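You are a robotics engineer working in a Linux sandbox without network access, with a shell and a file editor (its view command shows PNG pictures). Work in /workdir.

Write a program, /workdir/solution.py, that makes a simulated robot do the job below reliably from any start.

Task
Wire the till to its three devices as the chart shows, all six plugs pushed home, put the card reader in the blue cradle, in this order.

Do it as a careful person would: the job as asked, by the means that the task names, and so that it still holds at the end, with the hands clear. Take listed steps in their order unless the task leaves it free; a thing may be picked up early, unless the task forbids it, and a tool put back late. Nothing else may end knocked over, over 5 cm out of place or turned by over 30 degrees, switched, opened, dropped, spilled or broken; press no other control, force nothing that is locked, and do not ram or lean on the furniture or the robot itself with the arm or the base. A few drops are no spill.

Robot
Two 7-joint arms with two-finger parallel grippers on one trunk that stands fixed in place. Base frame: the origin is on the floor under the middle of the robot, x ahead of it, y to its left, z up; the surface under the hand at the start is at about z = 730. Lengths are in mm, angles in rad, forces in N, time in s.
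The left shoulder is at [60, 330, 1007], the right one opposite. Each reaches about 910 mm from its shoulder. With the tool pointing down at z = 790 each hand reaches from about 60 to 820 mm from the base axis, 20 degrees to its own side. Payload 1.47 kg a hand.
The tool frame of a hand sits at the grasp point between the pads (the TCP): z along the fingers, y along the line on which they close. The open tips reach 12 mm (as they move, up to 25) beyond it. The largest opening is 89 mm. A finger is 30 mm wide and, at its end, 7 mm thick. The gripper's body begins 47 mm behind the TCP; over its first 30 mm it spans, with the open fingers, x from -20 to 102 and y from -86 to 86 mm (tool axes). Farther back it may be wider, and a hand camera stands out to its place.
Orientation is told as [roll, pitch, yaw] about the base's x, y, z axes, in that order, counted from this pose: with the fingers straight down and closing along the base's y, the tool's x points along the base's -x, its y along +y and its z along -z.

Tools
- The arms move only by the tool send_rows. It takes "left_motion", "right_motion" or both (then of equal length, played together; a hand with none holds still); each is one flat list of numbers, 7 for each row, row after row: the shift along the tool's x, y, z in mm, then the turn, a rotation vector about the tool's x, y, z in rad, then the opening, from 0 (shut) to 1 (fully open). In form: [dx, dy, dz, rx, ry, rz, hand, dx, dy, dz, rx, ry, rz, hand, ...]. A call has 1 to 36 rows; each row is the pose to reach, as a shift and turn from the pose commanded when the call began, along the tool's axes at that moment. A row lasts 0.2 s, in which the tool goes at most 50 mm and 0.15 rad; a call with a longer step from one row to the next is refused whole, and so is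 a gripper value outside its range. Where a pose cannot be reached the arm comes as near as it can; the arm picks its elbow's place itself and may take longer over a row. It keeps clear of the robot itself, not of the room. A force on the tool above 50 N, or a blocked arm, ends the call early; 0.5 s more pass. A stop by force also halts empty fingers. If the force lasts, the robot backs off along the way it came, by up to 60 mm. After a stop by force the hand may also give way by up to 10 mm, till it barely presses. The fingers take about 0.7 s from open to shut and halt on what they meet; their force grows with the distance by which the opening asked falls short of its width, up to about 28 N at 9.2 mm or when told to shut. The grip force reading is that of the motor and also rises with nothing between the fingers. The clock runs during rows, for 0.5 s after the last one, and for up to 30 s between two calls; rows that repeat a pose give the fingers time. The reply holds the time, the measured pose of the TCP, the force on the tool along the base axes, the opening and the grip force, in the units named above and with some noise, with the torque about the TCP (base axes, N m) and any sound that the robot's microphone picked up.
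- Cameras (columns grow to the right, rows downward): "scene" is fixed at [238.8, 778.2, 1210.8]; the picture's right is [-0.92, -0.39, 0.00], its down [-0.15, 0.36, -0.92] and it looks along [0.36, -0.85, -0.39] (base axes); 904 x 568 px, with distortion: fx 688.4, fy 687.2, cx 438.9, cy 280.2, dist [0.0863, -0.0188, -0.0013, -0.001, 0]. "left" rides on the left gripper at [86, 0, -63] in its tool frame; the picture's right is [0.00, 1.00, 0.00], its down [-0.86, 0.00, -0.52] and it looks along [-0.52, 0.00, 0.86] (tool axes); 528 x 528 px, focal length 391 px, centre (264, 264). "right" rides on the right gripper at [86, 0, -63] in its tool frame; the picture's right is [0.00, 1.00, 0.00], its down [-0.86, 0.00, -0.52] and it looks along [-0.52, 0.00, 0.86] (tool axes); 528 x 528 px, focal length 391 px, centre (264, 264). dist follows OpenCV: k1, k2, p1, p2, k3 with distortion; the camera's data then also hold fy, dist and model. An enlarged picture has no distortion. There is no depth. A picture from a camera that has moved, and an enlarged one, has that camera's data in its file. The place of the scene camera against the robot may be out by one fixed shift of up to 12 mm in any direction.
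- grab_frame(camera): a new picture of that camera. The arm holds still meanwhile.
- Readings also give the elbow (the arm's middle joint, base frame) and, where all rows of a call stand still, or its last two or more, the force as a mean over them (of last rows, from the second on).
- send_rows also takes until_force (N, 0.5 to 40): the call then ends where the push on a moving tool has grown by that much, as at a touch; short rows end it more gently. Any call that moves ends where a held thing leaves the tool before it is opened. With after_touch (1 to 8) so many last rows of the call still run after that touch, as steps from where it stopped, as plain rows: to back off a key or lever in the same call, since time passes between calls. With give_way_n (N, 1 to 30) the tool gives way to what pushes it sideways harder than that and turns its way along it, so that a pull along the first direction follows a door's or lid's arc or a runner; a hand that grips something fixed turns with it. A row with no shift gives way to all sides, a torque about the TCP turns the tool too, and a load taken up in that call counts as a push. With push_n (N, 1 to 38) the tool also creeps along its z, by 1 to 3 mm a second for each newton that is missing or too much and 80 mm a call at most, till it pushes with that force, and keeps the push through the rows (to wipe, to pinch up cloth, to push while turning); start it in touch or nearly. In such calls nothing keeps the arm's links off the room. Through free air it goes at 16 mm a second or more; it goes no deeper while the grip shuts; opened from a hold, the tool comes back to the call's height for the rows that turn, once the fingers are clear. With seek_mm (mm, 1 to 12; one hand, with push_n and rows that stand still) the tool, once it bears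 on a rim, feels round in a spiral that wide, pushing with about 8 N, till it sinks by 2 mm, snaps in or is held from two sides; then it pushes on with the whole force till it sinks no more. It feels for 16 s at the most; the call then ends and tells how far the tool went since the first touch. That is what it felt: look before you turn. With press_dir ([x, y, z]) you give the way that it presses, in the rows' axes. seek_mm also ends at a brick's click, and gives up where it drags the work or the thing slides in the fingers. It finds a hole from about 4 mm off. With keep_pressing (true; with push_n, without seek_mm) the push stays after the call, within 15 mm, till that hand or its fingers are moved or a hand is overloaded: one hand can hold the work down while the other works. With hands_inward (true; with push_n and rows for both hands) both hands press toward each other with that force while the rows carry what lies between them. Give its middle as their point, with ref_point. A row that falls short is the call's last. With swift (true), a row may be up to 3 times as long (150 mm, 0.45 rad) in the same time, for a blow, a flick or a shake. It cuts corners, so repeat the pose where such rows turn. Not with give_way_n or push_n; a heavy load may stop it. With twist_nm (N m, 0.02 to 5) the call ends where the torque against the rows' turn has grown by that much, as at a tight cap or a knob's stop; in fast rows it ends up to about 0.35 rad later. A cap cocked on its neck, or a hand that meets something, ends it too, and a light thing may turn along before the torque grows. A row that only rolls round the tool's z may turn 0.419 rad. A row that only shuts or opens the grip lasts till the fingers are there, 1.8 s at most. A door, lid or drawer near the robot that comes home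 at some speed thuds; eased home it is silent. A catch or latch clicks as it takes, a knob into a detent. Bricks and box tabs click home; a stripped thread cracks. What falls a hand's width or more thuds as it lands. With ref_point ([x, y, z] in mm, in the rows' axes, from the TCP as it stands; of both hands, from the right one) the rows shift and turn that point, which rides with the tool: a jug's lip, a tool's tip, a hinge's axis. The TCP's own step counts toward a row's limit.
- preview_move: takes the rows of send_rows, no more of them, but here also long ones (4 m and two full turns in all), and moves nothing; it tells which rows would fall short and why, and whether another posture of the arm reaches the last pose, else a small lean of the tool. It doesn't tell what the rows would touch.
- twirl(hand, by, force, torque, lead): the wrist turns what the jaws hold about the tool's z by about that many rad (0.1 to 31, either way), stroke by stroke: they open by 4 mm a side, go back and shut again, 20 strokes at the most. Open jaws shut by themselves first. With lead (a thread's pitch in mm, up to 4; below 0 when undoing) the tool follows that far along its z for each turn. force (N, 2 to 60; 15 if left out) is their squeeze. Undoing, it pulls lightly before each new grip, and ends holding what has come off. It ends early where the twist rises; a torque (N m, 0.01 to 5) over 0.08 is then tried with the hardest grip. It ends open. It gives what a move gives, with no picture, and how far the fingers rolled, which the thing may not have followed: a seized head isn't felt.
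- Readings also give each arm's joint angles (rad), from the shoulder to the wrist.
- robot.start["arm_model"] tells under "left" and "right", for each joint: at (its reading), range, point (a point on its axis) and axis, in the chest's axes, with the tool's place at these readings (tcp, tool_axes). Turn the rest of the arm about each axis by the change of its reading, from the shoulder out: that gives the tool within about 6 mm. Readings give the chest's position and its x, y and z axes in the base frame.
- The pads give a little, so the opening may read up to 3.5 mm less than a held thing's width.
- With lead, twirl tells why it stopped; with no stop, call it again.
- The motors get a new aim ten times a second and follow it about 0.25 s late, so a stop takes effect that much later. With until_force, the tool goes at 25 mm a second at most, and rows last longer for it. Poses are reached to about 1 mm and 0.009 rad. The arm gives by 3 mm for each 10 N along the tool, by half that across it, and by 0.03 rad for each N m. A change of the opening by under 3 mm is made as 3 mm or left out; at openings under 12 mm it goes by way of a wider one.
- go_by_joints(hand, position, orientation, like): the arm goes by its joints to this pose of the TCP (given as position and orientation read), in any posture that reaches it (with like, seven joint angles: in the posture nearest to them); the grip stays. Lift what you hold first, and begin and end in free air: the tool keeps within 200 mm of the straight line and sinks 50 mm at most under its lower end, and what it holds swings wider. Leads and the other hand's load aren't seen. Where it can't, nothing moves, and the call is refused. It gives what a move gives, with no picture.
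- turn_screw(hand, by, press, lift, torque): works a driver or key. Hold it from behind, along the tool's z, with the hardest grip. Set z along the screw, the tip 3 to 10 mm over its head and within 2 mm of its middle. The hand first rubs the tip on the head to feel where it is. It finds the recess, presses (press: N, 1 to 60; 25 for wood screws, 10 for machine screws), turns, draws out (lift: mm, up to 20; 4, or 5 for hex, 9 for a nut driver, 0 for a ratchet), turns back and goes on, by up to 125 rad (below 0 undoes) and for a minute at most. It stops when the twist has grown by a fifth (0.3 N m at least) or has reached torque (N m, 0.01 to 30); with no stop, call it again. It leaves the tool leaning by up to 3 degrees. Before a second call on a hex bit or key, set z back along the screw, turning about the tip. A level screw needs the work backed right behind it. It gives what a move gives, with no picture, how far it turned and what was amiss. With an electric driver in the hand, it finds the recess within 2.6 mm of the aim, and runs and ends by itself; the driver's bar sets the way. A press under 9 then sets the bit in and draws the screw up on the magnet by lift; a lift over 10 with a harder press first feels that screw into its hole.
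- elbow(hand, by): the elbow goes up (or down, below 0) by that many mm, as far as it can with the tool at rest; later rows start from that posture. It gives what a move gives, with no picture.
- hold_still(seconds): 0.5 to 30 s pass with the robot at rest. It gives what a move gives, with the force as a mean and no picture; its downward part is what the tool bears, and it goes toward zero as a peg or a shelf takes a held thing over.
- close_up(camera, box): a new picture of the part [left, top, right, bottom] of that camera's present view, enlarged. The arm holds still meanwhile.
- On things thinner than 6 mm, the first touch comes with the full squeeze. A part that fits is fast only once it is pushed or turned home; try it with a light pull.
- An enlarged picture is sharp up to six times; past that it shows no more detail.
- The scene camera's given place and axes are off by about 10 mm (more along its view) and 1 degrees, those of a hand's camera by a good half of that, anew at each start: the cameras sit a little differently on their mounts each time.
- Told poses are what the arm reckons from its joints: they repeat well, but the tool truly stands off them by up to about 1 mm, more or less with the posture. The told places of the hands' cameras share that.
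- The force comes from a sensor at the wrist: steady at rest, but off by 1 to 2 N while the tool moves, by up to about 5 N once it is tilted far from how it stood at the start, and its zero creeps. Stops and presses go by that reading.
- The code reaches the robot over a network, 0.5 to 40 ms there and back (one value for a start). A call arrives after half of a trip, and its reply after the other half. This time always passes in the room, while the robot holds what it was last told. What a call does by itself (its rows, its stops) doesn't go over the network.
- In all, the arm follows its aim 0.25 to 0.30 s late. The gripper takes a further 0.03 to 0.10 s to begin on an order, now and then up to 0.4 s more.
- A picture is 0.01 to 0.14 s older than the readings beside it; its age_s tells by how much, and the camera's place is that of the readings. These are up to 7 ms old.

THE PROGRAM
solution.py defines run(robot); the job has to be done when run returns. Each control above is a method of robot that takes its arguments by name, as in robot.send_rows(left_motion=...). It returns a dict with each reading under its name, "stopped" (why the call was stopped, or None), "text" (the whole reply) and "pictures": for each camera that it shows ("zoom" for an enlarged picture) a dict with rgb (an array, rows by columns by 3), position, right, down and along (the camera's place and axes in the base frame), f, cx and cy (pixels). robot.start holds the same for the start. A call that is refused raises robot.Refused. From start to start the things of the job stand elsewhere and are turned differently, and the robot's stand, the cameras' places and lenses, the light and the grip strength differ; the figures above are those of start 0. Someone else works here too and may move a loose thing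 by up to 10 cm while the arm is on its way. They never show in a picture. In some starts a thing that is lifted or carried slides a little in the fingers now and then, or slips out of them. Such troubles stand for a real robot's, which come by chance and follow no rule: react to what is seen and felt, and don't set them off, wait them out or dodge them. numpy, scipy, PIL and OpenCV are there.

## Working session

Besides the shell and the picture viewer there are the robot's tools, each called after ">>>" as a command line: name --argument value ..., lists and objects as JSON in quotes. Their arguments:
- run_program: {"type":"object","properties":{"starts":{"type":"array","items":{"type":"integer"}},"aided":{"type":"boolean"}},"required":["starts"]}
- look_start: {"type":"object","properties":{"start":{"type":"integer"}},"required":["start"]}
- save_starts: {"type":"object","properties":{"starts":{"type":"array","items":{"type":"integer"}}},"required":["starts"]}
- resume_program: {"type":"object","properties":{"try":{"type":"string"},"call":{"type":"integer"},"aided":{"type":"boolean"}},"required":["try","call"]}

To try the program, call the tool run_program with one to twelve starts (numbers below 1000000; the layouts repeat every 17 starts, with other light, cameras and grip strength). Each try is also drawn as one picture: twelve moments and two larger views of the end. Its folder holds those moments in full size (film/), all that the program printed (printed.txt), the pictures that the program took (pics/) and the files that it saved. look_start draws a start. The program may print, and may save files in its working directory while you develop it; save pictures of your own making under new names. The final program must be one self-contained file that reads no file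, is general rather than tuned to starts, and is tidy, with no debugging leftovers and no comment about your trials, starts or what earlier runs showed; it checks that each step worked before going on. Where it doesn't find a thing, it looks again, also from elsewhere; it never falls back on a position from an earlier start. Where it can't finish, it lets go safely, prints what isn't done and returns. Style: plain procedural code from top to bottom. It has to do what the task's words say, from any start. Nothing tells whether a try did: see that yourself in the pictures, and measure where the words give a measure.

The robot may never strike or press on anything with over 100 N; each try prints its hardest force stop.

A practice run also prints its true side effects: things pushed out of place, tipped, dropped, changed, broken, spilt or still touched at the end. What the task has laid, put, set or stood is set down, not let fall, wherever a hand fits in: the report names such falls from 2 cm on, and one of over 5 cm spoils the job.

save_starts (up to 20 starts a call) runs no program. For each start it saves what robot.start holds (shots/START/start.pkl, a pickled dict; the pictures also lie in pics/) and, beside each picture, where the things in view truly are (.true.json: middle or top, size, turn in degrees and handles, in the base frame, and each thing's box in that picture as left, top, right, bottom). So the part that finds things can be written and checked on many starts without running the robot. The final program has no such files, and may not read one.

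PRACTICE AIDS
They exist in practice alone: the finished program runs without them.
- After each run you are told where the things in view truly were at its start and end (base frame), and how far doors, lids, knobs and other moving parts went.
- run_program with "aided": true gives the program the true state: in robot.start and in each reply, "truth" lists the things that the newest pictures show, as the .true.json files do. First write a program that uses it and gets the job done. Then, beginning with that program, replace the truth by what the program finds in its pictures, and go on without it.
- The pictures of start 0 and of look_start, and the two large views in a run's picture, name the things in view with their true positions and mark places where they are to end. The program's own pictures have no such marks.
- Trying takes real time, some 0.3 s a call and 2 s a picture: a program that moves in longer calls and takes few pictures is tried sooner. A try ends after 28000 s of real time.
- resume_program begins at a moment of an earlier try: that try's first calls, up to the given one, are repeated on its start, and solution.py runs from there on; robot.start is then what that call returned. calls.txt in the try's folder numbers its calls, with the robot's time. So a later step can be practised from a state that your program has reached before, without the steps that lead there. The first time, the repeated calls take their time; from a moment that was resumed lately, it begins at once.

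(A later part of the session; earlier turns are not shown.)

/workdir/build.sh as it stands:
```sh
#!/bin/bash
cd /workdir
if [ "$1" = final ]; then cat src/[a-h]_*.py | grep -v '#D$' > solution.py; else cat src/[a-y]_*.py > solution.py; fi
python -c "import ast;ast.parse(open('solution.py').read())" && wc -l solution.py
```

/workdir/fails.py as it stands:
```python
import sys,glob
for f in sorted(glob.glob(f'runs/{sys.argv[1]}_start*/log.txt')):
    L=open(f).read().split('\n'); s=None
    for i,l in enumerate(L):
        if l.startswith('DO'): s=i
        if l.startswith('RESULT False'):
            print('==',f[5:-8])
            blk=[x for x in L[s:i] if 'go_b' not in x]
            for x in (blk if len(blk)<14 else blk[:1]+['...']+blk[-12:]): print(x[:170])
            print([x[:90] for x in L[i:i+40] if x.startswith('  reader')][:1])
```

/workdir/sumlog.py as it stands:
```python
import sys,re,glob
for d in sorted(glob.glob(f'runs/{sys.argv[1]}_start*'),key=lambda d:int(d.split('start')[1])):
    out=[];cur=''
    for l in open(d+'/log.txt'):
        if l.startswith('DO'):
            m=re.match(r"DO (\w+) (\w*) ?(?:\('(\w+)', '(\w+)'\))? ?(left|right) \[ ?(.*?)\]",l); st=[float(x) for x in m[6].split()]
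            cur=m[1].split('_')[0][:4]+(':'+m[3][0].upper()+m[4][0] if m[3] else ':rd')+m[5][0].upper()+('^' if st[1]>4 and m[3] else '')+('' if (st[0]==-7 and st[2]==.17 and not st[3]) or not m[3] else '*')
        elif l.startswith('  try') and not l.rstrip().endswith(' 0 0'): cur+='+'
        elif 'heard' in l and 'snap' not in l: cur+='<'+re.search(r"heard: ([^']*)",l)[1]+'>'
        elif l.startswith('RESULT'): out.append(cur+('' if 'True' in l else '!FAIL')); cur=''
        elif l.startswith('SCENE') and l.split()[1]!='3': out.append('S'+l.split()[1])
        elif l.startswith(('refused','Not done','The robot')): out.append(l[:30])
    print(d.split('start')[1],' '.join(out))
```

```bash
cd /workdir && python sumlog.py 028; for s in 323 319; do echo == $s; grep -n "DO cradle\|lowered\|in cradle\|reader in hand\|RESULT" runs/028_start$s/log.txt | tail -16 | cut -c1-150; done; awk '/DO cradle/{f=1} f' runs/028_start323/log.txt | grep -v "go_b\|  reader \[" | sed -n 14,60p | cut -c1-170
```

```text
319 shif:rdR shif:RtL inse:YtL shif:RcR shif:RcL inse:RtL inse:BpL inse:BtL pull:YsL* shif:RcR* inse:YsR inse:RcR crad:rdR!FAIL crad:rdR
323 shif:YtL shif:RtR inse:BtL inse:BpL inse:YsR inse:YtL inse:RcR inse:RtL crad:rdR!FAIL crad:rdR
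== 323
773:  lowered [ 0.2  0.4 21.1]
776:  reader in hand [ 1.3 -0.3 -0.3] [-0.009  0.006 -0.01 ]
779:  lowered [ 0.1 -0.2 20.6]
782:  reader in hand [ 1.  -0.3 -0.1] [-0.011  0.01  -0.011]
786:  lowered [ 4.6 -0.8  7.4]
789:  reader in hand [ 1.   0.1 -6.4] [-0.007 -0.008 -0.002]
799:RESULT False
819:DO cradle_reader   right [ 0.   12.42  0.48  0.  ] [ 614. -398.  746.]  call 624
832:  reader in hand [ 0.6 -1.4  0.2] [-0.001  0.002  0.002]
837:  reader in hand [-0.5 -2.4 -0.1] [-0.004  0.006 -0.015]
841:  reader in hand [ 2.1 -2.2 -0.2] [-0.01   0.001 -0.014]
844:  lowered [ 0.3 -0.1 20.9]
850:  lowered [ 0.9  0.2 20.6]
856:  lowered [4.  0.4 2.8]
864:  in cradle? [ 3.6 -4.9 -1.2] [-0.008  0.002  1.   ]
865:RESULT True
== 319
958:  reader in hand [-0.7 -0.3  0.8] [ 0.004 -0.013 -0.01 ]
961:  lowered [ 0.3  3.6 15.9]
964:  reader in hand [-1.  -0.3  0.8] [ 0.007 -0.015 -0.011]
967:  lowered [ 0.7 -2.6 16. ]
977:RESULT False
997:DO cradle_reader   right [ 0.   11.5   0.33  1.  ] [ 596. -322.  742.]  call 779
1010:  reader in hand [ 1.9 -1.4 -0.5] [ 0.005  0.003 -0.006]
1014:  reader in hand [ 3.2  0.6 -1.2] [ 0.003  0.005 -0.004]
1018:  reader in hand [ 4.3  0.1 -0.9] [ 0.001  0.004 -0.007]
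1021:  lowered [ 0.4  0.5 18.8]
1024:  reader in hand [ 3.3  0.3 -1.1] [ 0.001  0.005 -0.009]
1027:  lowered [-0.1  0.5 18.9]
1030:  reader in hand [ 3.1  0.  -1.2] [ 0.002  0.001 -0.007]
1034:  lowered [ 4.4  0.3 -0.5]
1042:  in cradle? [ 5.3 -0.6 -1.7] [-0.004  0.004  1.   ]
1043:RESULT True
  reader in hand [-0.8 -0.4  0.6] [-0.005  0.005 -0.014]
   734 r send [562.5, -166.1, 826.7] [0.0, -0.469, 0.007] F[1.0, -0.2, -2.4] w56.0 j3,7 -0.885,2.979 {'until_force': 5.5}  
   742 r send [729.6, -166.3, 827.1] [-0.002, -0.469, 0.0] F[1.3, -0.3, -2.2] w56.0 j3,7 -0.792,2.894 {'until_force': 5.5}  
  reader in hand [ 1.5 -0.  -0.1] [-0.009  0.004 -0.011]
   745 r send [728.2, -166.4, 823.5] [-0.002, -0.47, 0.01] F[1.2, -0.4, -2.4] w56.0 j3,7 -0.782,2.876 {'until_force': 5.5}  
   746 r send [728.4, -165.6, 820.7] [-0.002, -0.47, 0.01] F[1.2, -0.4, -2.2] w56.0 j3,7 -0.775,2.875 {'until_force': 4.0} stopped in row 3 (right hand): the force on the
  lowered [ 0.2  0.4 21.1]
   748 r send [727.9, -166.6, 825.8] [-0.004, -0.468, 0.002] F[1.3, -0.5, -2.2] w56.0 j3,7 -0.791,2.89 {'until_force': 5.5}  
  reader in hand [ 1.3 -0.3 -0.3] [-0.009  0.006 -0.01 ]
   750 r send [728.3, -166.6, 822.5] [-0.004, -0.468, 0.011] F[1.1, -0.1, -1.9] w56.0 j3,7 -0.778,2.876 {'until_force': 5.5}  
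   751 r send [728.4, -166.2, 820.3] [-0.004, -0.466, 0.011] F[1.6, -0.2, -1.7] w56.0 j3,7 -0.775,2.875 {'until_force': 4.0} stopped in row 3 (right hand): the force on t
  lowered [ 0.1 -0.2 20.6]
   752 r send [728.0, -165.8, 825.8] [-0.003, -0.468, 0.01] F[1.0, -0.5, -2.4] w56.0 j3,7 -0.785,2.882 {'until_force': 5.5}  
  reader in hand [ 1.  -0.3 -0.1] [-0.011  0.01  -0.011]
   754 r send [732.6, -166.2, 822.5] [-0.003, -0.468, 0.002] F[1.3, -0.2, -2.4] w56.0 j3,7 -0.782,2.894 {'until_force': 5.5}  
   755 r send [732.1, -167.2, 805.3] [-0.003, -0.468, 0.002] F[0.9, -0.1, -1.6] w56.0 j3,7 -0.752,2.876 {'until_force': 4.0}  
   756 r send [732.9, -166.8, 807.1] [-0.002, -0.469, 0.002] F[1.4, -0.3, -0.7] w56.0 j3,7 -0.752,2.875 {'until_force': 3.0} stopped in row 3 (right hand): the force on t
  lowered [ 4.6 -0.8  7.4]
   758 r send [730.9, -166.7, 827.0] [-0.003, -0.477, 0.003] F[6.2, 0.1, -3.4] w56.0 j3,7 -0.785,2.889 {'until_force': 5.5} stopped in row 1 (right hand): the force on th
  reader in hand [ 1.   0.1 -6.4] [-0.007 -0.008 -0.002]
   760 r send [728.8, -166.3, 829.5] [-0.002, -0.478, 0.002] F[1.2, 0.0, -2.4] w56.0 j3,7 -0.787,2.89 {'until_force': 5.5} stopped in row 1 (right hand): the force on the
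   761 r send [729.2, -166.4, 834.5] [-0.002, -0.478, 0.002] F[1.0, -0.3, -2.3] w56.0 j3,7 -0.796,2.896 {'until_force': 5.5}  
   768 r send [566.6, -166.8, 834.3] [0.0, -0.477, -0.002] F[1.2, -0.2, -2.3] w56.0 j3,7 -1.009,2.854 {'until_force': 5.5}  
   778 r send [569.1, -401.7, 835.4] [-0.004, -0.466, 0.477] F[1.2, -0.1, -1.9] w56.0 j3,7 -0.78,1.564 {'until_force': 5.5}  
   780 r send [607.0, -400.6, 834.3] [0.007, -0.461, 0.473] F[1.3, -0.4, -2.0] w56.0 j3,7 -0.745,1.606 {'until_force': 5.5}  
   784 r send [607.4, -400.2, 777.7] [0.005, -0.453, 0.477] F[0.7, -0.3, -2.0] w56.0 j3,7 -0.663,1.438 {'until_force': 4.0} stopped in row 14 (right hand): the force on t
   785 r send [606.9, -401.0, 777.9] [0.005, -0.453, 0.477] F[1.2, -0.4, -0.3] w80.3 j3,7 -0.663,1.436   
   786 r send [598.8, -405.3, 795.9] [0.005, -0.453, 0.477] F[1.3, -0.5, -0.5] w80.3 j3,7 -0.698,1.47 {'until_force': 8.0}  
   787 r send [579.6, -414.8, 840.5] [0.007, -0.454, 0.475] F[1.1, -0.3, -0.7] w80.3 j3,7 -0.798,1.587   
RESULT False
   788 r send [521.4, -416.5, 955.6] [0.003, -0.459, 0.48] F[1.6, -0.3, -0.6] w89.0 j3,7 -0.843,2.25   
   792 r send [484.9, -281.9, 1050.8] [0.0, -0.002, 0.001] F[1.1, -0.3, -0.4] w89.0 j3,7 0.744,2.246   
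   800 r send [484.5, -77.6, 1051.7] [0.002, 0.002, 0.0] F[0.8, -0.4, -0.4] w89.0 j3,7 0.192,-2.601   
   805 r send [319.4, -520.3, 1059.3] [0.0, 0.005, -1.033] F[1.3, -0.1, -0.3] w89.0 j3,7 -0.182,-2.644   
   809 l send [484.3, 307.7, 1051.4] [0.0, -0.005, -0.005] F[0.2, 0.2, -0.6] w89.0 j3,7 -1.091,-2.686   
  seated? ('blue', 'printer') [ 0.84 -0.56 -0.02] [0.012 0.003 0.005] 0.95
  seated? ('blue', 'till') [ 0.96 -0.96  0.15] [ 0.001  0.009 -0.007] 0.95
  seated? ('red', 'till') [ 3.58  0.19 -0.08] [0.034 0.015 0.019] 0.95
  seated? ('red', 'cradle') [-0.55 -0.26  0.01] [-0.008  0.001 -0.01 ] 0.95
  seated? ('yellow', 'till') [ 2.85 -0.16 -0.16] [0.041 0.008 0.013] 0.95
  seated? ('yellow', 'scanner') [-0.51  1.18 -0.17] [-0.004 -0.     0.   ] 0.9
  covering {'y<r': 4.2}
SCENE 3 []
  saved d17_scene real 1157
DO cradle_reader   right [ 0.   12.42  0.48  0.  ] [ 614. -398.  746.]  call 624
   815 l send [319.8, 519.1, 1059.4] [0.0, -0.002, 1.028] F[0.4, 0.0, -0.3] w89.0 j3,7 -0.176,-2.644   
   822 r send [569.8, -421.9, 850.0] [-0.003, -0.484, 0.487] F[1.4, 0.0, 0.1] w89.0 j3,7 0.019,1.695   
```

```bash
cd /workdir && ./build.sh && grep -n "^POCKET" solution.py; df -h /workdir | tail -1
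```

```text
1979 solution.py
40:POCKET = np.array([89.0, 0.0, 6.0])  # the floor of the cradle's pocket, from its socket
/dev/vda        252G   12G   71G  14% /
```

>>> run_program --starts '[324,325,326,327,328,329,330,331,332,333,334,335]'

```text
start 324: the program ran to its end; ended at 967 s after 729 calls; force stops 0; side effects: none; picture: runs/029_start324/film.png
truly, at the start (base frame, mm): blue lead middle [409.0, 279.0, 733.0]; blue plug middle [538.0, 309.0, 737.0], turned -120.0 degrees; blue plug middle [448.0, 153.0, 737.0], turned -120.0 degrees; yellow lead middle [546.0, 57.0, 733.0]; yellow plug middle [676.0, 131.0, 737.0], turned -108.0 degrees; yellow plug middle [609.0, -79.0, 737.0], turned -108.0 degrees; red lead middle [509.0, -243.0, 733.0]; red plug middle [618.0, -168.0, 737.0], turned -98.0 degrees; red plug middle [592.0, -346.0, 737.0], turned -98.0 degrees; card reader middle [585.0, -506.0, 744.0], turned 123.0 degrees; blue cradle top [743.0, -265.0, 760.0], turned -90.0 degrees
truly, at the end (base frame, mm): blue lead middle [549.0, 132.0, 740.0]; blue plug middle [639.0, 240.0, 754.0], turned -90.0 degrees; blue plug middle [639.0, 25.0, 754.0], turned -90.0 degrees; yellow lead middle [551.0, -259.0, 742.0]; yellow plug middle [641.0, -125.0, 754.0], turned -90.0 degrees; yellow plug middle [641.0, -395.0, 754.0], turned -90.0 degrees; red lead middle [549.0, -158.0, 740.0]; red plug middle [640.0, -50.0, 754.0], turned -89.0 degrees; red plug middle [640.0, -265.0, 754.0], turned -90.0 degrees; card reader middle [744.0, -264.0, 774.0], turned -90.0 degrees; blue cradle top [743.0, -265.0, 760.0], turned -90.0 degrees; party balloon pack middle [547.0, -640.0, 787.0], turned -88.0 degrees; party whistle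 pack middle [547.0, -720.0, 787.0], turned -87.0 degrees; party whistle pack middle [613.0, -640.0, 787.0], turned -88.0 degrees
The till is wired and the card reader lies in its cradle.

start 325: the program ran to its end; ended at 940 s after 719 calls; force stops 0; side effects: none; picture: runs/029_start325/film.png
truly, at the start (base frame, mm): blue lead middle [573.0, 341.0, 733.0]; blue plug middle [680.0, 419.0, 737.0], turned -97.0 degrees; blue plug middle [658.0, 240.0, 737.0], turned -97.0 degrees; yellow lead middle [449.0, -22.0, 733.0]; yellow plug middle [506.0, 116.0, 737.0], turned -70.0 degrees; yellow plug middle [583.0, -90.0, 737.0], turned -68.0 degrees; red lead middle [483.0, -87.0, 734.0]; red plug middle [569.0, 11.0, 737.0], turned -85.0 degrees; red plug middle [590.0, -167.0, 737.0], turned -85.0 degrees; card reader middle [579.0, -381.0, 744.0], turned -175.0 degrees; blue cradle top [743.0, -165.0, 760.0], turned -90.0 degrees; tomato price ticket middle [479.0, 675.0, 757.0], turned -90.0 degrees; breadcrumb price ticket middle [479.0, 750.0, 757.0], turned -90.0 degrees; ticket holder middle [480.0, 750.0, 738.0], turned -90.0 degrees; party balloon pack middle [547.0, -540.0, 787.0], turned -88.0 degrees
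truly, at the end (base frame, mm): blue lead middle [549.0, 233.0, 740.0]; blue plug middle [639.0, 340.0, 754.0], turned -90.0 degrees; blue plug middle [639.0, 125.0, 754.0], turned -90.0 degrees; yellow lead middle [551.0, -160.0, 742.0]; yellow plug middle [641.0, -25.0, 754.0], turned -90.0 degrees; yellow plug middle [641.0, -295.0, 754.0], turned -90.0 degrees; red lead middle [549.0, -58.0, 741.0]; red plug middle [640.0, 50.0, 754.0], turned -90.0 degrees; red plug middle [640.0, -165.0, 754.0], turned -90.0 degrees; card reader middle [742.0, -164.0, 774.0], turned -90.0 degrees; blue cradle top [743.0, -165.0, 760.0], turned -90.0 degrees; party balloon pack middle [547.0, -540.0, 787.0], turned -88.0 degrees; party whistle pack middle [547.0, -620.0, 787.0], turned -87.0 degrees; birthday candle pack middle [547.0, -700.0, 787.0], turned -94.0 degrees; party whistle pack middle [613.0, -540.0, 787.0], turned -88.0 degrees; birthday candle pack middle [613.0, -620.0, 787.0], turned -87.0 degrees
The till is wired and the card reader lies in its cradle.

start 326: the program ran to its end; ended at 973 s after 727 calls; force stops 0; side effects: none; picture: runs/029_start326/film.png
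truly, at the start (base frame, mm): blue lead middle [576.0, 265.0, 733.0]; blue plug middle [654.0, 372.0, 737.0], turned -79.0 degrees; blue plug middle [688.0, 195.0, 737.0], turned -79.0 degrees; yellow lead middle [536.0, -3.0, 733.0]; yellow plug middle [615.0, 124.0, 737.0], turned -79.0 degrees; yellow plug middle [656.0, -92.0, 737.0], turned -79.0 degrees; red lead middle [614.0, -173.0, 733.0]; red plug middle [754.0, -144.0, 737.0], turned -125.0 degrees; red plug middle [650.0, -291.0, 737.0], turned -125.0 degrees; card reader middle [654.0, -432.0, 744.0], turned 90.0 degrees; blue cradle top [793.0, -215.0, 760.0], turned -90.0 degrees
truly, at the end (base frame, mm): blue lead middle [599.0, 183.0, 740.0]; blue plug middle [689.0, 290.0, 753.0], turned -90.0 degrees; blue plug middle [689.0, 75.0, 754.0], turned -90.0 degrees; yellow lead middle [601.0, -210.0, 743.0]; yellow plug middle [691.0, -75.0, 754.0], turned -90.0 degrees; yellow plug middle [691.0, -345.0, 754.0], turned -90.0 degrees; red lead middle [599.0, -120.0, 741.0]; red plug middle [690.0, 0.0, 754.0], turned -90.0 degrees; red plug middle [690.0, -215.0, 754.0], turned -90.0 degrees; card reader middle [795.0, -216.0, 774.0], turned -90.0 degrees; blue cradle top [793.0, -215.0, 760.0], turned -90.0 degrees; party balloon pack middle [597.0, -590.0, 787.0], turned -88.0 degrees; party whistle pack middle [597.0, -670.0, 787.0], turned -87.0 degrees
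The till is wired and the card reader lies in its cradle.

start 327: the program ran to its end; ended at 978 s after 728 calls; force stops 0; side effects: none; picture: runs/029_start327/film.png
truly, at the start (base frame, mm): blue lead middle [467.0, 110.0, 734.0]; blue plug middle [499.0, 239.0, 737.0], turned -56.0 degrees; blue plug middle [597.0, 88.0, 737.0], turned -57.0 degrees; yellow lead middle [518.0, 62.0, 733.0]; yellow plug middle [622.0, 170.0, 737.0], turned -91.0 degrees; yellow plug middle [619.0, -50.0, 737.0], turned -92.0 degrees; red lead middle [535.0, -360.0, 733.0]; red plug middle [604.0, -247.0, 737.0], turned -74.0 degrees; red plug middle [653.0, -420.0, 737.0], turned -74.0 degrees; card reader middle [563.0, -409.0, 747.0], turned 165.0 degrees; blue cradle top [743.0, -215.0, 760.0], turned -90.0 degrees; party balloon pack middle [547.0, -590.0, 787.0], turned -88.0 degrees; party whistle pack middle [613.0, -590.0, 787.0], turned -88.0 degrees
truly, at the end (base frame, mm): blue lead middle [549.0, 183.0, 741.0]; blue plug middle [639.0, 290.0, 754.0], turned -90.0 degrees; blue plug middle [639.0, 75.0, 754.0], turned -90.0 degrees; yellow lead middle [551.0, -210.0, 742.0]; yellow plug middle [641.0, -75.0, 754.0], turned -90.0 degrees; yellow plug middle [641.0, -345.0, 754.0], turned -90.0 degrees; red lead middle [549.0, -108.0, 741.0]; red plug middle [640.0, 0.0, 754.0], turned -90.0 degrees; red plug middle [640.0, -215.0, 754.0], turned -90.0 degrees; card reader middle [745.0, -214.0, 774.0], turned -90.0 degrees; blue cradle top [743.0, -215.0, 760.0], turned -90.0 degrees; party balloon pack middle [547.0, -590.0, 787.0], turned -88.0 degrees; party whistle pack middle [547.0, -670.0, 787.0], turned -87.0 degrees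; party whistle pack middle [613.0, -590.0, 787.0], turned -88.0 degrees; birthday candle pack middle [547.0, -750.0, 787.0], turned -94.0 degrees; birthday candle pack middle [613.0, -670.0, 787.0], turned -87.0 degrees
The till is wired and the card reader lies in its cradle.

start 328: the program ran to its end; ended at 951 s after 718 calls; force stops 0; side effects: none; picture: runs/029_start328/film.png
truly, at the start (base frame, mm): blue lead middle [488.0, 331.0, 733.0]; blue plug middle [538.0, 454.0, 737.0], turned -65.0 degrees; blue plug middle [613.0, 290.0, 737.0], turned -65.0 degrees; yellow lead middle [466.0, -38.0, 734.0]; yellow plug middle [584.0, 55.0, 737.0], turned -99.0 degrees; yellow plug middle [550.0, -162.0, 738.0], turned -99.0 degrees; red lead middle [508.0, -152.0, 733.0]; red plug middle [624.0, -88.0, 737.0], turned -104.0 degrees; red plug middle [580.0, -263.0, 737.0], turned -104.0 degrees; card reader middle [530.0, -371.0, 744.0], turned -179.0 degrees; blue cradle top [743.0, -165.0, 760.0], turned -90.0 degrees
truly, at the end (base frame, mm): blue lead middle [549.0, 232.0, 740.0]; blue plug middle [639.0, 340.0, 754.0], turned -90.0 degrees; blue plug middle [639.0, 125.0, 754.0], turned -90.0 degrees; yellow lead middle [551.0, -159.0, 742.0]; yellow plug middle [641.0, -25.0, 754.0], turned -90.0 degrees; yellow plug middle [641.0, -295.0, 754.0], turned -90.0 degrees; red lead middle [549.0, -57.0, 740.0]; red plug middle [640.0, 50.0, 754.0], turned -90.0 degrees; red plug middle [640.0, -165.0, 754.0], turned -90.0 degrees; card reader middle [743.0, -164.0, 774.0], turned -90.0 degrees; blue cradle top [743.0, -165.0, 760.0], turned -90.0 degrees; party balloon pack middle [547.0, -540.0, 787.0], turned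 -88.0 degrees; party whistle pack middle [547.0, -620.0, 787.0], turned -87.0 degrees; birthday candle pack middle [547.0, -700.0, 787.0], turned -94.0 degrees; party whistle pack middle [613.0, -540.0, 787.0], turned -88.0 degrees; birthday candle pack middle [613.0, -620.0, 787.0], turned -87.0 degrees
The till is wired and the card reader lies in its cradle.

start 329: the program ran to its end; ended at 889 s after 641 calls; force stops 0; side effects: none; picture: runs/029_start329/film.png
truly, at the start (base frame, mm): blue lead middle [452.0, 562.0, 733.0]; blue plug middle [580.0, 595.0, 737.0], turned -118.0 degrees; blue plug middle [494.0, 437.0, 737.0], turned -118.0 degrees; yellow lead middle [386.0, 138.0, 730.0]; yellow plug middle [440.0, 278.0, 737.0], turned -69.0 degrees; yellow plug middle [520.0, 73.0, 737.0], turned -69.0 degrees; red lead middle [528.0, -6.0, 734.0]; red plug middle [633.0, 87.0, 737.0], turned -94.0 degrees; red plug middle [621.0, -93.0, 737.0], turned -94.0 degrees; card reader middle [594.0, -213.0, 744.0], turned 76.0 degrees; blue cradle top [743.0, 35.0, 760.0], turned -90.0 degrees; party balloon pack middle [547.0, -340.0, 787.0], turned -88.0 degrees
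truly, at the end (base frame, mm): blue lead middle [549.0, 433.0, 741.0]; blue plug middle [639.0, 540.0, 754.0], turned -90.0 degrees; blue plug middle [639.0, 325.0, 754.0], turned -90.0 degrees; yellow lead middle [550.0, 43.0, 743.0]; yellow plug middle [641.0, 175.0, 754.0], turned -90.0 degrees; yellow plug middle [641.0, -95.0, 754.0], turned -90.0 degrees; red lead middle [548.0, 134.0, 741.0]; red plug middle [640.0, 250.0, 754.0], turned -90.0 degrees; red plug middle [640.0, 35.0, 754.0], turned -90.0 degrees; card reader middle [743.0, 34.0, 774.0], turned 90.0 degrees; blue cradle top [743.0, 35.0, 760.0], turned -90.0 degrees; birthday candle pack middle [547.0, -500.0, 787.0], turned -94.0 degrees; party whistle pack middle [547.0, -420.0, 787.0], turned -87.0 degrees; party balloon pack middle [547.0, -340.0, 787.0], turned -88.0 degrees; party balloon pack middle [613.0, -500.0, 787.0], turned -94.0 degrees; card tray middle [580.0, -420.0, 741.0], turned -90.0 degrees
The till is wired and the card reader lies in its cradle.

start 330: the program ran to its end; ended at 822 s after 649 calls; force stops 0; side effects: none; picture: runs/029_start330/film.png
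truly, at the start (base frame, mm): blue lead middle [562.0, 333.0, 733.0]; blue plug middle [661.0, 421.0, 737.0], turned -91.0 degrees; blue plug middle [657.0, 241.0, 737.0], turned -91.0 degrees; yellow lead middle [512.0, 34.0, 733.0]; yellow plug middle [579.0, 168.0, 737.0], turned -74.0 degrees; yellow plug middle [641.0, -43.0, 737.0], turned -74.0 degrees; red lead middle [562.0, -226.0, 733.0]; red plug middle [661.0, -138.0, 737.0], turned -92.0 degrees; red plug middle [656.0, -318.0, 737.0], turned -92.0 degrees; card reader middle [552.0, -427.0, 744.0], turned 168.0 degrees; blue cradle top [793.0, -215.0, 760.0], turned -90.0 degrees
truly, at the end (base frame, mm): blue lead middle [599.0, 183.0, 741.0]; blue plug middle [689.0, 290.0, 754.0], turned -90.0 degrees; blue plug middle [689.0, 75.0, 754.0], turned -90.0 degrees; yellow lead middle [601.0, -209.0, 742.0]; yellow plug middle [691.0, -75.0, 754.0], turned -90.0 degrees; yellow plug middle [691.0, -345.0, 754.0], turned -90.0 degrees; red lead middle [599.0, -107.0, 740.0]; red plug middle [690.0, 0.0, 754.0], turned -90.0 degrees; red plug middle [690.0, -215.0, 754.0], turned -90.0 degrees; card reader middle [794.0, -214.0, 774.0], turned -90.0 degrees; blue cradle top [793.0, -215.0, 760.0], turned -90.0 degrees; tomato price ticket middle [529.0, 625.0, 757.0], turned -90.0 degrees; party balloon pack middle [597.0, -590.0, 787.0], turned -88.0 degrees; breadcrumb price ticket middle [529.0, 700.0, 757.0], turned -90.0 degrees; ticket holder middle [530.0, 700.0, 738.0], turned -90.0 degrees; party whistle pack middle [597.0, -670.0, 787.0], turned -87.0 degrees
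The till is wired and the card reader lies in its cradle.

start 331: the program ran to its end; ended at 825 s after 626 calls; force stops 0; side effects: none; picture: runs/029_start331/film.png
truly, at the start (base frame, mm): blue lead middle [438.0, 355.0, 733.0]; blue plug middle [532.0, 448.0, 737.0], turned -88.0 degrees; blue plug middle [537.0, 268.0, 737.0], turned -88.0 degrees; yellow lead middle [445.0, 15.0, 733.0]; yellow plug middle [567.0, 104.0, 737.0], turned -101.0 degrees; yellow plug middle [524.0, -112.0, 737.0], turned -101.0 degrees; red lead middle [444.0, -118.0, 734.0]; red plug middle [502.0, -1.0, 737.0], turned -71.0 degrees; red plug middle [567.0, -170.0, 737.0], turned -69.0 degrees; card reader middle [545.0, -368.0, 744.0], turned 55.0 degrees; blue cradle top [743.0, -165.0, 760.0], turned -90.0 degrees
truly, at the end (base frame, mm): blue lead middle [549.0, 233.0, 741.0]; blue plug middle [639.0, 340.0, 754.0], turned -90.0 degrees; blue plug middle [639.0, 125.0, 754.0], turned -90.0 degrees; yellow lead middle [551.0, -159.0, 741.0]; yellow plug middle [641.0, -25.0, 754.0], turned -90.0 degrees; yellow plug middle [641.0, -295.0, 754.0], turned -90.0 degrees; red lead middle [549.0, -57.0, 741.0]; red plug middle [640.0, 50.0, 754.0], turned -90.0 degrees; red plug middle [640.0, -165.0, 754.0], turned -90.0 degrees; card reader middle [744.0, -164.0, 774.0], turned -90.0 degrees; blue cradle top [743.0, -165.0, 760.0], turned -90.0 degrees; party balloon pack middle [547.0, -540.0, 787.0], turned -88.0 degrees; party whistle pack middle [547.0, -620.0, 787.0], turned -87.0 degrees; birthday candle pack middle [547.0, -700.0, 787.0], turned -94.0 degrees; party whistle pack middle [613.0, -540.0, 787.0], turned -88.0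 degrees; birthday candle pack middle [613.0, -620.0, 787.0], turned -87.0 degrees
The till is wired and the card reader lies in its cradle.

start 332: the program ran to its end; ended at 929 s after 730 calls; force stops 0; side effects: none; picture: runs/029_start332/film.png
truly, at the start (base frame, mm): blue lead middle [535.0, 360.0, 733.0]; blue plug middle [589.0, 481.0, 737.0], turned -67.0 degrees; blue plug middle [660.0, 316.0, 737.0], turned -67.0 degrees; yellow lead middle [439.0, 51.0, 733.0]; yellow plug middle [537.0, 165.0, 737.0], turned -87.0 degrees; yellow plug middle [545.0, -55.0, 737.0], turned -87.0 degrees; red lead middle [407.0, -46.0, 734.0]; red plug middle [505.0, 37.0, 737.0], turned -97.0 degrees; red plug middle [502.0, -145.0, 737.0], turned -94.0 degrees; card reader middle [482.0, -304.0, 744.0], turned 94.0 degrees; blue cradle top [743.0, -65.0, 760.0], turned -90.0 degrees; party balloon pack middle [547.0, -440.0, 787.0], turned -88.0 degrees; party whistle pack middle [613.0, -440.0, 787.0], turned -88.0 degrees
truly, at the end (base frame, mm): blue lead middle [549.0, 332.0, 741.0]; blue plug middle [639.0, 440.0, 754.0], turned -90.0 degrees; blue plug middle [639.0, 225.0, 754.0], turned -90.0 degrees; yellow lead middle [552.0, -60.0, 740.0]; yellow plug middle [641.0, 75.0, 754.0], turned -90.0 degrees; yellow plug middle [641.0, -195.0, 754.0], turned -90.0 degrees; red lead middle [549.0, 42.0, 741.0]; red plug middle [640.0, 150.0, 754.0], turned -90.0 degrees; red plug middle [640.0, -65.0, 754.0], turned -90.0 degrees; card reader middle [739.0, -65.0, 774.0], turned -90.0 degrees; blue cradle top [743.0, -65.0, 760.0], turned -90.0 degrees; party whistle pack middle [547.0, -520.0, 787.0], turned -87.0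 degrees; birthday candle pack middle [547.0, -600.0, 787.0], turned -94.0 degrees; party balloon pack middle [547.0, -440.0, 787.0], turned -88.0 degrees; birthday candle pack middle [613.0, -520.0, 787.0], turned -87.0 degrees; card tray middle [580.0, -520.0, 741.0], turned -90.0 degrees
The till is wired and the card reader lies in its cradle.

start 333: the program ran to its end; ended at 915 s after 687 calls; force stops 0; side effects: none; picture: runs/029_start333/film.png
truly, at the start (base frame, mm): blue lead middle [443.0, 329.0, 733.0]; blue plug middle [526.0, 433.0, 737.0], turned -81.0 degrees; blue plug middle [553.0, 255.0, 737.0], turned -81.0 degrees; yellow lead middle [433.0, 34.0, 733.0]; yellow plug middle [489.0, 173.0, 737.0], turned -69.0 degrees; yellow plug middle [567.0, -33.0, 737.0], turned -69.0 degrees; red lead middle [552.0, -213.0, 733.0]; red plug middle [580.0, -88.0, 737.0], turned -53.0 degrees; red plug middle [689.0, -231.0, 737.0], turned -53.0 degrees; card reader middle [599.0, -381.0, 744.0], turned 144.0 degrees; blue cradle top [743.0, -165.0, 760.0], turned -90.0 degrees
truly, at the end (base frame, mm): blue lead middle [549.0, 232.0, 740.0]; blue plug middle [639.0, 340.0, 754.0], turned -90.0 degrees; blue plug middle [639.0, 125.0, 754.0], turned -90.0 degrees; yellow lead middle [551.0, -159.0, 742.0]; yellow plug middle [641.0, -25.0, 754.0], turned -90.0 degrees; yellow plug middle [641.0, -295.0, 754.0], turned -90.0 degrees; red lead middle [548.0, -51.0, 741.0]; red plug middle [640.0, 50.0, 754.0], turned -90.0 degrees; red plug middle [640.0, -165.0, 754.0], turned -90.0 degrees; card reader middle [743.0, -166.0, 774.0], turned -89.0 degrees; blue cradle top [743.0, -165.0, 760.0], turned -90.0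 degrees; party balloon pack middle [547.0, -540.0, 787.0], turned -88.0 degrees; party whistle pack middle [547.0, -620.0, 787.0], turned -87.0 degrees; birthday candle pack middle [547.0, -700.0, 787.0], turned -94.0 degrees; party whistle pack middle [613.0, -540.0, 787.0], turned -88.0 degrees; birthday candle pack middle [613.0, -620.0, 787.0], turned -87.0 degrees
The till is wired and the card reader lies in its cradle.

start 334: the program ran to its end; ended at 983 s after 721 calls; force stops 0; side effects: none; picture: runs/029_start334/film.png
truly, at the start (base frame, mm): blue lead middle [653.0, 305.0, 733.0]; blue plug middle [755.0, 388.0, 737.0], turned -94.0 degrees; blue plug middle [744.0, 209.0, 737.0], turned -94.0 degrees; yellow lead middle [508.0, 29.0, 733.0]; yellow plug middle [635.0, 108.0, 737.0], turned -105.0 degrees; yellow plug middle [577.0, -104.0, 737.0], turned -105.0 degrees; red lead middle [570.0, -352.0, 733.0]; red plug middle [650.0, -247.0, 737.0], turned -80.0 degrees; red plug middle [680.0, -424.0, 737.0], turned -80.0 degrees; card reader middle [571.0, -388.0, 747.0], turned -96.0 degrees; blue cradle top [793.0, -215.0, 760.0], turned -90.0 degrees; tomato price ticket middle [529.0, 625.0, 757.0], turned -90.0 degrees; breadcrumb price ticket middle [529.0, 700.0, 757.0], turned -90.0 degrees; ticket holder middle [530.0, 700.0, 738.0], turned -90.0 degrees; shelf divider middle [695.0, 676.0, 762.0], turned -90.0 degrees; shelf divider middle [695.0, 712.0, 762.0], turned -90.0 degrees
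truly, at the end (base frame, mm): blue lead middle [599.0, 182.0, 741.0]; blue plug middle [689.0, 290.0, 754.0], turned -90.0 degrees; blue plug middle [690.0, 75.0, 754.0], turned -90.0 degrees; yellow lead middle [601.0, -209.0, 742.0]; yellow plug middle [691.0, -75.0, 754.0], turned -90.0 degrees; yellow plug middle [691.0, -345.0, 754.0], turned -90.0 degrees; red lead middle [599.0, -108.0, 740.0]; red plug middle [690.0, 0.0, 754.0], turned -90.0 degrees; red plug middle [690.0, -215.0, 754.0], turned -90.0 degrees; card reader middle [795.0, -215.0, 774.0], turned 90.0 degrees; blue cradle top [793.0, -215.0, 760.0], turned -90.0 degrees; party balloon pack middle [597.0, -590.0, 787.0], turned -88.0 degrees; party whistle pack middle [597.0, -670.0, 787.0], turned -87.0 degrees
The till is wired and the card reader lies in its cradle.

start 335: the program ran to its end; ended at 794 s after 620 calls; force stops 0; side effects: none; picture: runs/029_start335/film.png
truly, at the start (base frame, mm): blue lead middle [538.0, 393.0, 733.0]; blue plug middle [641.0, 476.0, 737.0], turned -94.0 degrees; blue plug middle [627.0, 296.0, 737.0], turned -94.0 degrees; yellow lead middle [414.0, 37.0, 733.0]; yellow plug middle [537.0, 123.0, 737.0], turned -102.0 degrees; yellow plug middle [490.0, -92.0, 737.0], turned -102.0 degrees; red lead middle [495.0, -154.0, 733.0]; red plug middle [586.0, -63.0, 737.0], turned -86.0 degrees; red plug middle [598.0, -242.0, 737.0], turned -86.0 degrees; card reader middle [502.0, -353.0, 744.0], turned 61.0 degrees; blue cradle top [743.0, -115.0, 760.0], turned -90.0 degrees
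truly, at the end (base frame, mm): blue lead middle [549.0, 282.0, 740.0]; blue plug middle [639.0, 390.0, 754.0], turned -90.0 degrees; blue plug middle [639.0, 175.0, 754.0], turned -90.0 degrees; red lead middle [549.0, -4.0, 741.0]; red plug middle [640.0, 100.0, 754.0], turned -90.0 degrees; card reader middle [743.0, -115.0, 774.0], turned 90.0 degrees; party balloon pack middle [547.0, -490.0, 787.0], turned -88.0 degrees; party whistle pack middle [547.0, -570.0, 787.0], turned -87.0 degrees; birthday candle pack middle [547.0, -650.0, 787.0], turned -94.0 degrees; party whistle pack middle [613.0, -490.0, 787.0], turned -88.0 degrees; birthday candle pack middle [613.0, -570.0, 787.0], turned -87.0 degrees; card tray middle [580.0, -570.0, 741.0], turned -90.0 degrees; party balloon pack middle [613.0, -650.0, 787.0], turned -94.0 degrees
The till is wired and the card reader lies in its cradle.
```

```bash
cd /workdir; python sumlog.py 029; python fails.py 029 | cut -c1-150 | head -90; grep -h felt runs/029_start*/log.txt | awk '{print $2,$(NF-3),$(NF-2),$(NF-1),$NF}' | paste - - 
```

```text
324 shif:BtR shif:YsL inse:RtR inse:RcR pull:YtL* shif:YsR inse:YtL inse:BtR inse:BpL inse:YsR crad:rdR!FAIL crad:rdR
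325 shif:rdR shif:RcL pull:BpL* shif:YsL inse:RcR inse:RtL inse:YtL inse:YsR inse:BpL inse:BtL crad:rdR!FAIL crad:rdR
326 inse:BpL shif:BtL shif:YtR pull:RtR* shif:YsR* inse:RtR inse:RcR shif:YsL inse:YtR inse:BtR inse:YsR crad:rdR
327 shif:rdR shif:RcR inse:BpL shif:BtR shif:YtL shif:YsL inse:RtR inse:RcR inse:YtL inse:BtR inse:YsR crad:rdR
328 shif:rdR shif:BtL shif:YtR shif:YsR inse:RtL inse:RcR inse:YtL inse:YsR inse:BpL inse:BtR crad:rdR!FAIL S4 crad:rdR
329 inse:RtL pull:YsL* inse:RtL^ inse:RcR inse:YtL inse:YsR inse:BtL inse:BpL crad:rdL
330 shif:rdR!FAIL shif:YsL inse:RtR inse:RcR inse:YtR inse:YsR shif:BtL inse:BpL inse:BtL crad:rdR
331 shif:rdR shif:YsL inse:RtR inse:RcR inse:YtR inse:YsR inse:BpL inse:BtL crad:rdR
332 inse:YtL shif:RtR shif:RcL inse:YsR inse:RcL inse:RtL inse:BpL inse:BtL*!FAIL inse:BtL*!FAIL pull:BtL* inse:BtL crad:rdR
333 shif:rdR shif:YsL inse:BtL shif:BpL pull:RcR* inse:RtL inse:RcR inse:YtL inse:YsR inse:BpL crad:rdR
334 shif:rdR shif:RcR shif:YsL inse:RtR inse:RcR inse:YtR inse:YsR pull:BpL* pull:BtL* inse:BtL inse:BpL crad:rdR
335 inse:BtL inse:BpL shif:YsR^* inse:RcR shif:YsL^* inse:YtR inse:RtR inse:YsR crad:rdR
== 029_start324
DO cradle_reader   right [ 0.  11.5  0.   0. ] [ 586. -507.  743.]  call 638
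...
  reader [ 579.  -262.6  781.3] -0.0 [-0.01 -0.02] 0.8 [0.06, 0.17, 0.03]
  reader in hand [ 1.7  1.5 -1.3] [ 0.019 -0.008  0.004]
   837 r send [577.1, -263.9, 818.9] [0.03, -0.084, 0.019] F[0.5, -0.9, -2.6] w56.0 j3,7 0.572,-2.829 {'until_force': 5.5}  
   843 r send [700.2, -264.0, 821.3] [0.027, -0.081, 0.019] F[0.7, -1.0, 1.2] w56.0 j3,7 0.487,-2.841 {'until_force': 5.5} stopped in row 6 (right han
   844 r send [699.9, -263.9, 823.3] [0.03, -0.082, 0.019] F[0.6, -1.2, -1.9] w56.0 j3,7 0.492,-2.843 {'until_force': 5.5}  
   849 r send [576.8, -263.6, 826.7] [0.026, -0.077, 0.019] F[0.5, -1.0, -2.3] w56.0 j3,7 0.592,-2.833 {'until_force': 5.5}  
   859 r send [577.3, -504.0, 826.4] [0.028, -0.075, -2.566] F[0.4, -0.9, -1.5] w56.0 j3,7 0.024,-0.799 {'until_force': 5.5}  
   860 r send [585.5, -503.6, 825.8] [0.037, -0.078, -2.566] F[0.4, -1.1, -1.9] w56.0 j3,7 0.023,-0.787 {'until_force': 5.5}  
   863 r send [585.4, -504.1, 772.2] [0.037, -0.078, -2.566] F[0.3, -0.8, -1.6] w56.0 j3,7 0.014,-0.771 {'until_force': 4.0} stopped in row 14 (right 
   864 r send [585.5, -504.1, 772.3] [0.037, -0.078, -2.566] F[0.4, -0.6, 0.0] w79.6 j3,7 0.016,-0.771   
   866 r send [586.4, -502.2, 792.1] [0.037, -0.078, -2.566] F[0.2, -0.5, 0.0] w79.6 j3,7 0.019,-0.775 {'until_force': 8.0}  
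   867 r send [588.9, -498.2, 842.0] [0.037, -0.078, -2.566] F[0.0, -0.1, -0.1] w79.6 j3,7 0.026,-0.782   
['  reader [ 585.7 -506.2  743.2] -2.56 [ 0.   -0.02] 1.16 [0.01, 0.14, 0.04]']
== 029_start325
DO cradle_reader   right [ 0.   11.5   0.17  0.  ] [ 550. -421.  742.]  call 643
   837 l send [319.9, 520.1, 1060.3] [0.0, 0.002, 1.028] F[-0.3, -0.1, 1.1] w88.9 j3,7 -0.18,-2.646   
   840 r send [549.3, -402.6, 854.8] [-0.004, -0.169, -1.576] F[0.0, -0.6, -0.2] w88.9 j3,7 0.021,-1.485   
  reader [ 549.7 -420.5  742.6] -1.57 [ 0. -0.] 0.54 [0.02, 0.13, 0.02]
  reaim [-0.4  0.5  0. ] 0.005 0.0
   842 r send [550.3, -405.4, 830.4] [0.0, -0.169, -1.576] F[0.1, -0.8, -0.5] w80.0 j3,7 0.014,-1.473   
   843 r send [549.5, -411.3, 800.5] [-0.002, -0.169, -1.567] F[0.2, -0.8, -0.4] w80.0 j3,7 0.005,-1.47   
   845 r send [550.4, -415.6, 775.5] [0.002, -0.177, -1.578] F[-0.4, -0.6, 0.4] w80.0 j3,7 -0.01,-1.438 {'until_force': 4.0} stopped in row 6 (right h
   846 r send [550.4, -415.6, 775.6] [0.003, -0.176, -1.576] F[-0.6, -0.7, 0.2] w80.0 j3,7 -0.01,-1.438   
   847 r send [548.9, -411.8, 794.7] [0.003, -0.176, -1.576] F[-0.1, -0.7, -0.7] w80.0 j3,7 -0.002,-1.445 {'until_force': 8.0}  
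   848 r send [549.1, -403.6, 844.4] [0.005, -0.176, -1.576] F[-0.1, -0.8, -0.8] w80.0 j3,7 0.019,-1.468   
['  reader [ 488.  -388.3  742.5] -1.55 [0.01 0.01] 0.51 [0.0, 0.09, 0.02]']
== 029_start328
DO cradle_reader   right [ 0.   11.5   0.17  0.  ] [ 462. -451.  743.]  call 639
   831 r send [461.9, -431.7, 853.8] [-0.004, -0.172, -1.572] F[-0.9, 0.2, -0.3] w88.5 j3,7 0.026,-1.555   
  reader [ 462.3 -449.7  743.2] -1.57 [ 0. -0.] 0.35 [0.02, 0.08, 0.03]
  reaim [0.2 1.2 0. ] 0.001 0.0
   834 r send [462.9, -435.1, 830.5] [-0.002, -0.166, -1.571] F[-0.7, 0.3, -0.5] w79.5 j3,7 0.017,-1.55   
   834 r send [462.7, -440.8, 800.0] [-0.003, -0.166, -1.571] F[-0.5, 0.4, -0.3] w79.5 j3,7 0.002,-1.524   
   836 r send [461.6, -444.6, 773.0] [0.0, -0.175, -1.571] F[-0.7, 0.5, -0.9] w79.5 j3,7 -0.017,-1.475 {'until_force': 4.0}  
   838 r send [462.8, -444.7, 771.4] [0.0, -0.175, -1.571] F[-0.9, 0.5, 0.2] w79.5 j3,7 -0.017,-1.471 {'until_force': 4.0} stopped in row 4 (right han
   838 r send [462.8, -444.7, 771.5] [0.0, -0.175, -1.571] F[-0.6, 0.5, 0.1] w79.5 j3,7 -0.017,-1.473   
   840 r send [462.9, -441.1, 791.2] [0.002, -0.175, -1.571] F[-0.5, 0.4, -0.7] w79.5 j3,7 -0.002,-1.496 {'until_force': 8.0}  
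   841 r send [462.0, -432.1, 840.6] [0.002, -0.175, -1.571] F[-0.5, 0.4, -0.5] w79.5 j3,7 0.021,-1.541   
['  reader [ 432.  -517.7  747.2] -1.57 [-0.    0.02] 1.78 [1.31, 0.5, 0.05]']
== 029_start330
DO shift_reader   right [ 0.  11.5  0.   0. ] [ 552. -428.  743.] [ 512. -499.  745.] call 80
   117 l send [318.9, 520.2, 1060.2] [-0.002, -0.003, 1.028] F[0.2, 0.0, -0.2] w88.8 j3,7 -0.183,-2.646   
   120 r send [551.4, -427.1, 854.4] [-0.001, 0.0, -1.791] F[0.1, -0.2, 0.3] w88.8 j3,7 0.038,-1.536   
  reader [ 551.2 -427.3  743.4] -1.79 [ 0. -0.] 0.47 [0.01, 0.11, 0.02]
  reaim [-0.6  0.4  0. ] 0.002 0.0
   122 r send [551.0, -427.3, 828.5] [0.0, 0.0, -1.782] F[0.1, 0.0, 0.3] w79.9 j3,7 0.04,-1.543   
   124 r send [551.4, -427.1, 798.9] [-0.005, 0.002, -1.791] F[-0.2, 0.1, 0.2] w79.9 j3,7 0.038,-1.532   
   126 r send [551.3, -427.0, 773.6] [0.0, 0.0, -1.791] F[0.1, 0.0, 1.1] w79.9 j3,7 0.037,-1.527 {'until_force': 4.0} stopped in row 6 (right hand): t
   126 r send [551.2, -427.0, 773.7] [0.002, 0.0, -1.791] F[0.2, 0.0, 0.8] w79.9 j3,7 0.037,-1.527   
   128 r send [550.9, -427.2, 793.6] [0.003, 0.0, -1.791] F[0.2, 0.0, 0.2] w79.9 j3,7 0.04,-1.529 {'until_force': 8.0}  
   129 r send [550.6, -427.1, 843.0] [0.002, 0.0, -1.791] F[0.1, -0.1, 0.1] w79.9 j3,7 0.045,-1.534   
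['  reader [ 486.4 -475.3  742.3] -1.79 [0.   0.01] 0.95 [0.0, 0.08, 0.02]']
== 029_start332
DO insert_plug blue ('blue', 'till') left [-7.    1.2   0.33  0.  ] [661. 315. 738.]  call 475
...
   611 l send [618.8, 300.0, 844.6] [0.002, -0.33, 0.374] F[-0.7, 0.4, -0.2] w88.8 j3,7 -0.023,-2.407   
  reaim [0.3 0.9 0. ] 0.032 0.0
   613 l send [626.9, 301.8, 821.4] [-0.002, -0.328, 0.398] F[-0.2, 0.7, -0.1] w37.4 j3,7 -0.04,-2.365   
   614 l send [637.0, 306.5, 794.0] [0.0, -0.328, 0.407] F[-0.9, 0.5, 0.1] w37.4 j3,7 -0.054,-2.34   
   616 l send [644.5, 309.6, 766.3] [-0.002, -0.328, 0.407] F[-0.6, 0.6, 0.0] w37.4 j3,7 -0.066,-2.325 {'until_force': 4.0}  
   617 l send [646.9, 310.5, 764.3] [-0.002, -0.328, 0.407] F[-0.9, 0.5, -0.1] w37.4 j3,7 -0.066,-2.328 {'until_force': 4.0}  
   618 l send [646.6, 310.5, 763.8] [-0.002, -0.328, 0.407] F[-0.6, 0.8, -0.2] w37.4 j3,7 -0.065,-2.328 {'until_force': 3.0} stopped in row 3 (left ha
  touch True 736.4
   619 l send [646.7, 310.2, 766.2] [-0.002, -0.328, 0.407] F[-0.6, 0.8, 0.0] w37.4 j3,7 -0.063,-2.328   
   620 l send [646.6, 310.2, 766.1] [-0.002, -0.328, 0.407] F[-0.5, 0.8, 0.0] w37.4 j3,7 -0.063,-2.328   
   621 l send [640.8, 308.2, 784.9] [-0.002, -0.328, 0.407] F[-0.7, 0.7, -0.3] w37.4 j3,7 -0.051,-2.334 {'until_force': 8.0}  
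   622 l send [625.4, 302.0, 831.7] [-0.002, -0.328, 0.407] F[-0.6, 1.1, -0.2] w37.4 j3,7 -0.016,-2.353   
['  reader [ 482.4 -305.3  742.2] -3.06 [-0.01 -0.03] 0.49 [0.02, 0.12, 0.03]']
== 029_start332
DO insert_plug blue ('blue', 'till') left [-7.    1.2   0.33  0.  ] [661. 315. 737.]  call 505
...
   649 l send [619.7, 298.3, 845.5] [-0.007, -0.331, 0.384] F[-0.8, 0.9, 0.0] w88.4 j3,7 0.009,-2.388   
  reaim [0.5 1.3 0. ] 0.022 0.0
   651 l send [627.9, 301.9, 821.5] [-0.002, -0.33, 0.402] F[-0.7, 0.9, 0.0] w36.6 j3,7 -0.058,-2.365   
   652 l send [636.9, 306.4, 793.1] [-0.002, -0.33, 0.403] F[-0.6, 0.8, 0.2] w36.6 j3,7 -0.068,-2.353   
   654 l send [644.8, 310.2, 766.3] [-0.002, -0.33, 0.403] F[-0.7, 0.6, 0.1] w36.6 j3,7 -0.077,-2.339 {'until_force': 4.0}  
   655 l send [646.5, 310.2, 763.9] [-0.002, -0.33, 0.403] F[-0.9, 0.5, 0.2] w36.6 j3,7 -0.077,-2.339 {'until_force': 4.0}  
   656 l send [646.3, 310.3, 763.7] [-0.002, -0.33, 0.401] F[-1.0, 0.7, 0.1] w36.6 j3,7 -0.075,-2.34 {'until_force': 3.0} stopped in row 3 (left hand)
  touch True 736.3
   657 l send [646.8, 310.0, 766.0] [-0.002, -0.33, 0.403] F[-0.6, 0.6, 0.2] w36.6 j3,7 -0.073,-2.34   
   658 l send [646.8, 310.0, 765.9] [-0.002, -0.33, 0.403] F[-0.4, 0.8, -0.1] w36.6 j3,7 -0.073,-2.34   
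   659 l send [640.6, 307.6, 784.7] [-0.002, -0.33, 0.402] F[-0.6, 1.0, -0.1] w36.6 j3,7 -0.063,-2.344 {'until_force': 8.0}  
   660 l send [625.6, 300.8, 832.4] [0.005, -0.332, 0.4] F[-0.5, 0.5, 0.0] w36.6 j3,7 -0.033,-2.354   
['  reader [ 482.2 -305.4  742.3] -3.06 [-0.01 -0.03] 0.46 [0.02, 0.12, 0.03]']
left 13 True 730.1 729.2	right 17 True 730.3 729.2
left 19 True 730.4 729.3	right 14 True 729.7 729.3
left 13 True 729.9 728.4	right 20 True 730.2 728.4
left 14 True 730.2 729.6	right 19 True 732.1 729.6
left 16 True 730.4 728.8	right 4 True 730.5 728.8
left 13 True 730.1 730.4	right 13 True 730.8 730.4
left 14 True 730.8 729.0	right 15 True 730.6 729.0
left 17 True 730.3 729.2	right 8 True 730.2 729.2
left 19 True 730.2 729.9	right 4 True 730.5 729.9
left 9 True 730.7 728.8	right 11 True 730.3 728.8
left 19 True 730.5 730.3	right 12 True 730.1 730.3
left 18 True 730.3 728.6	right 9 True 730.5 728.6
```

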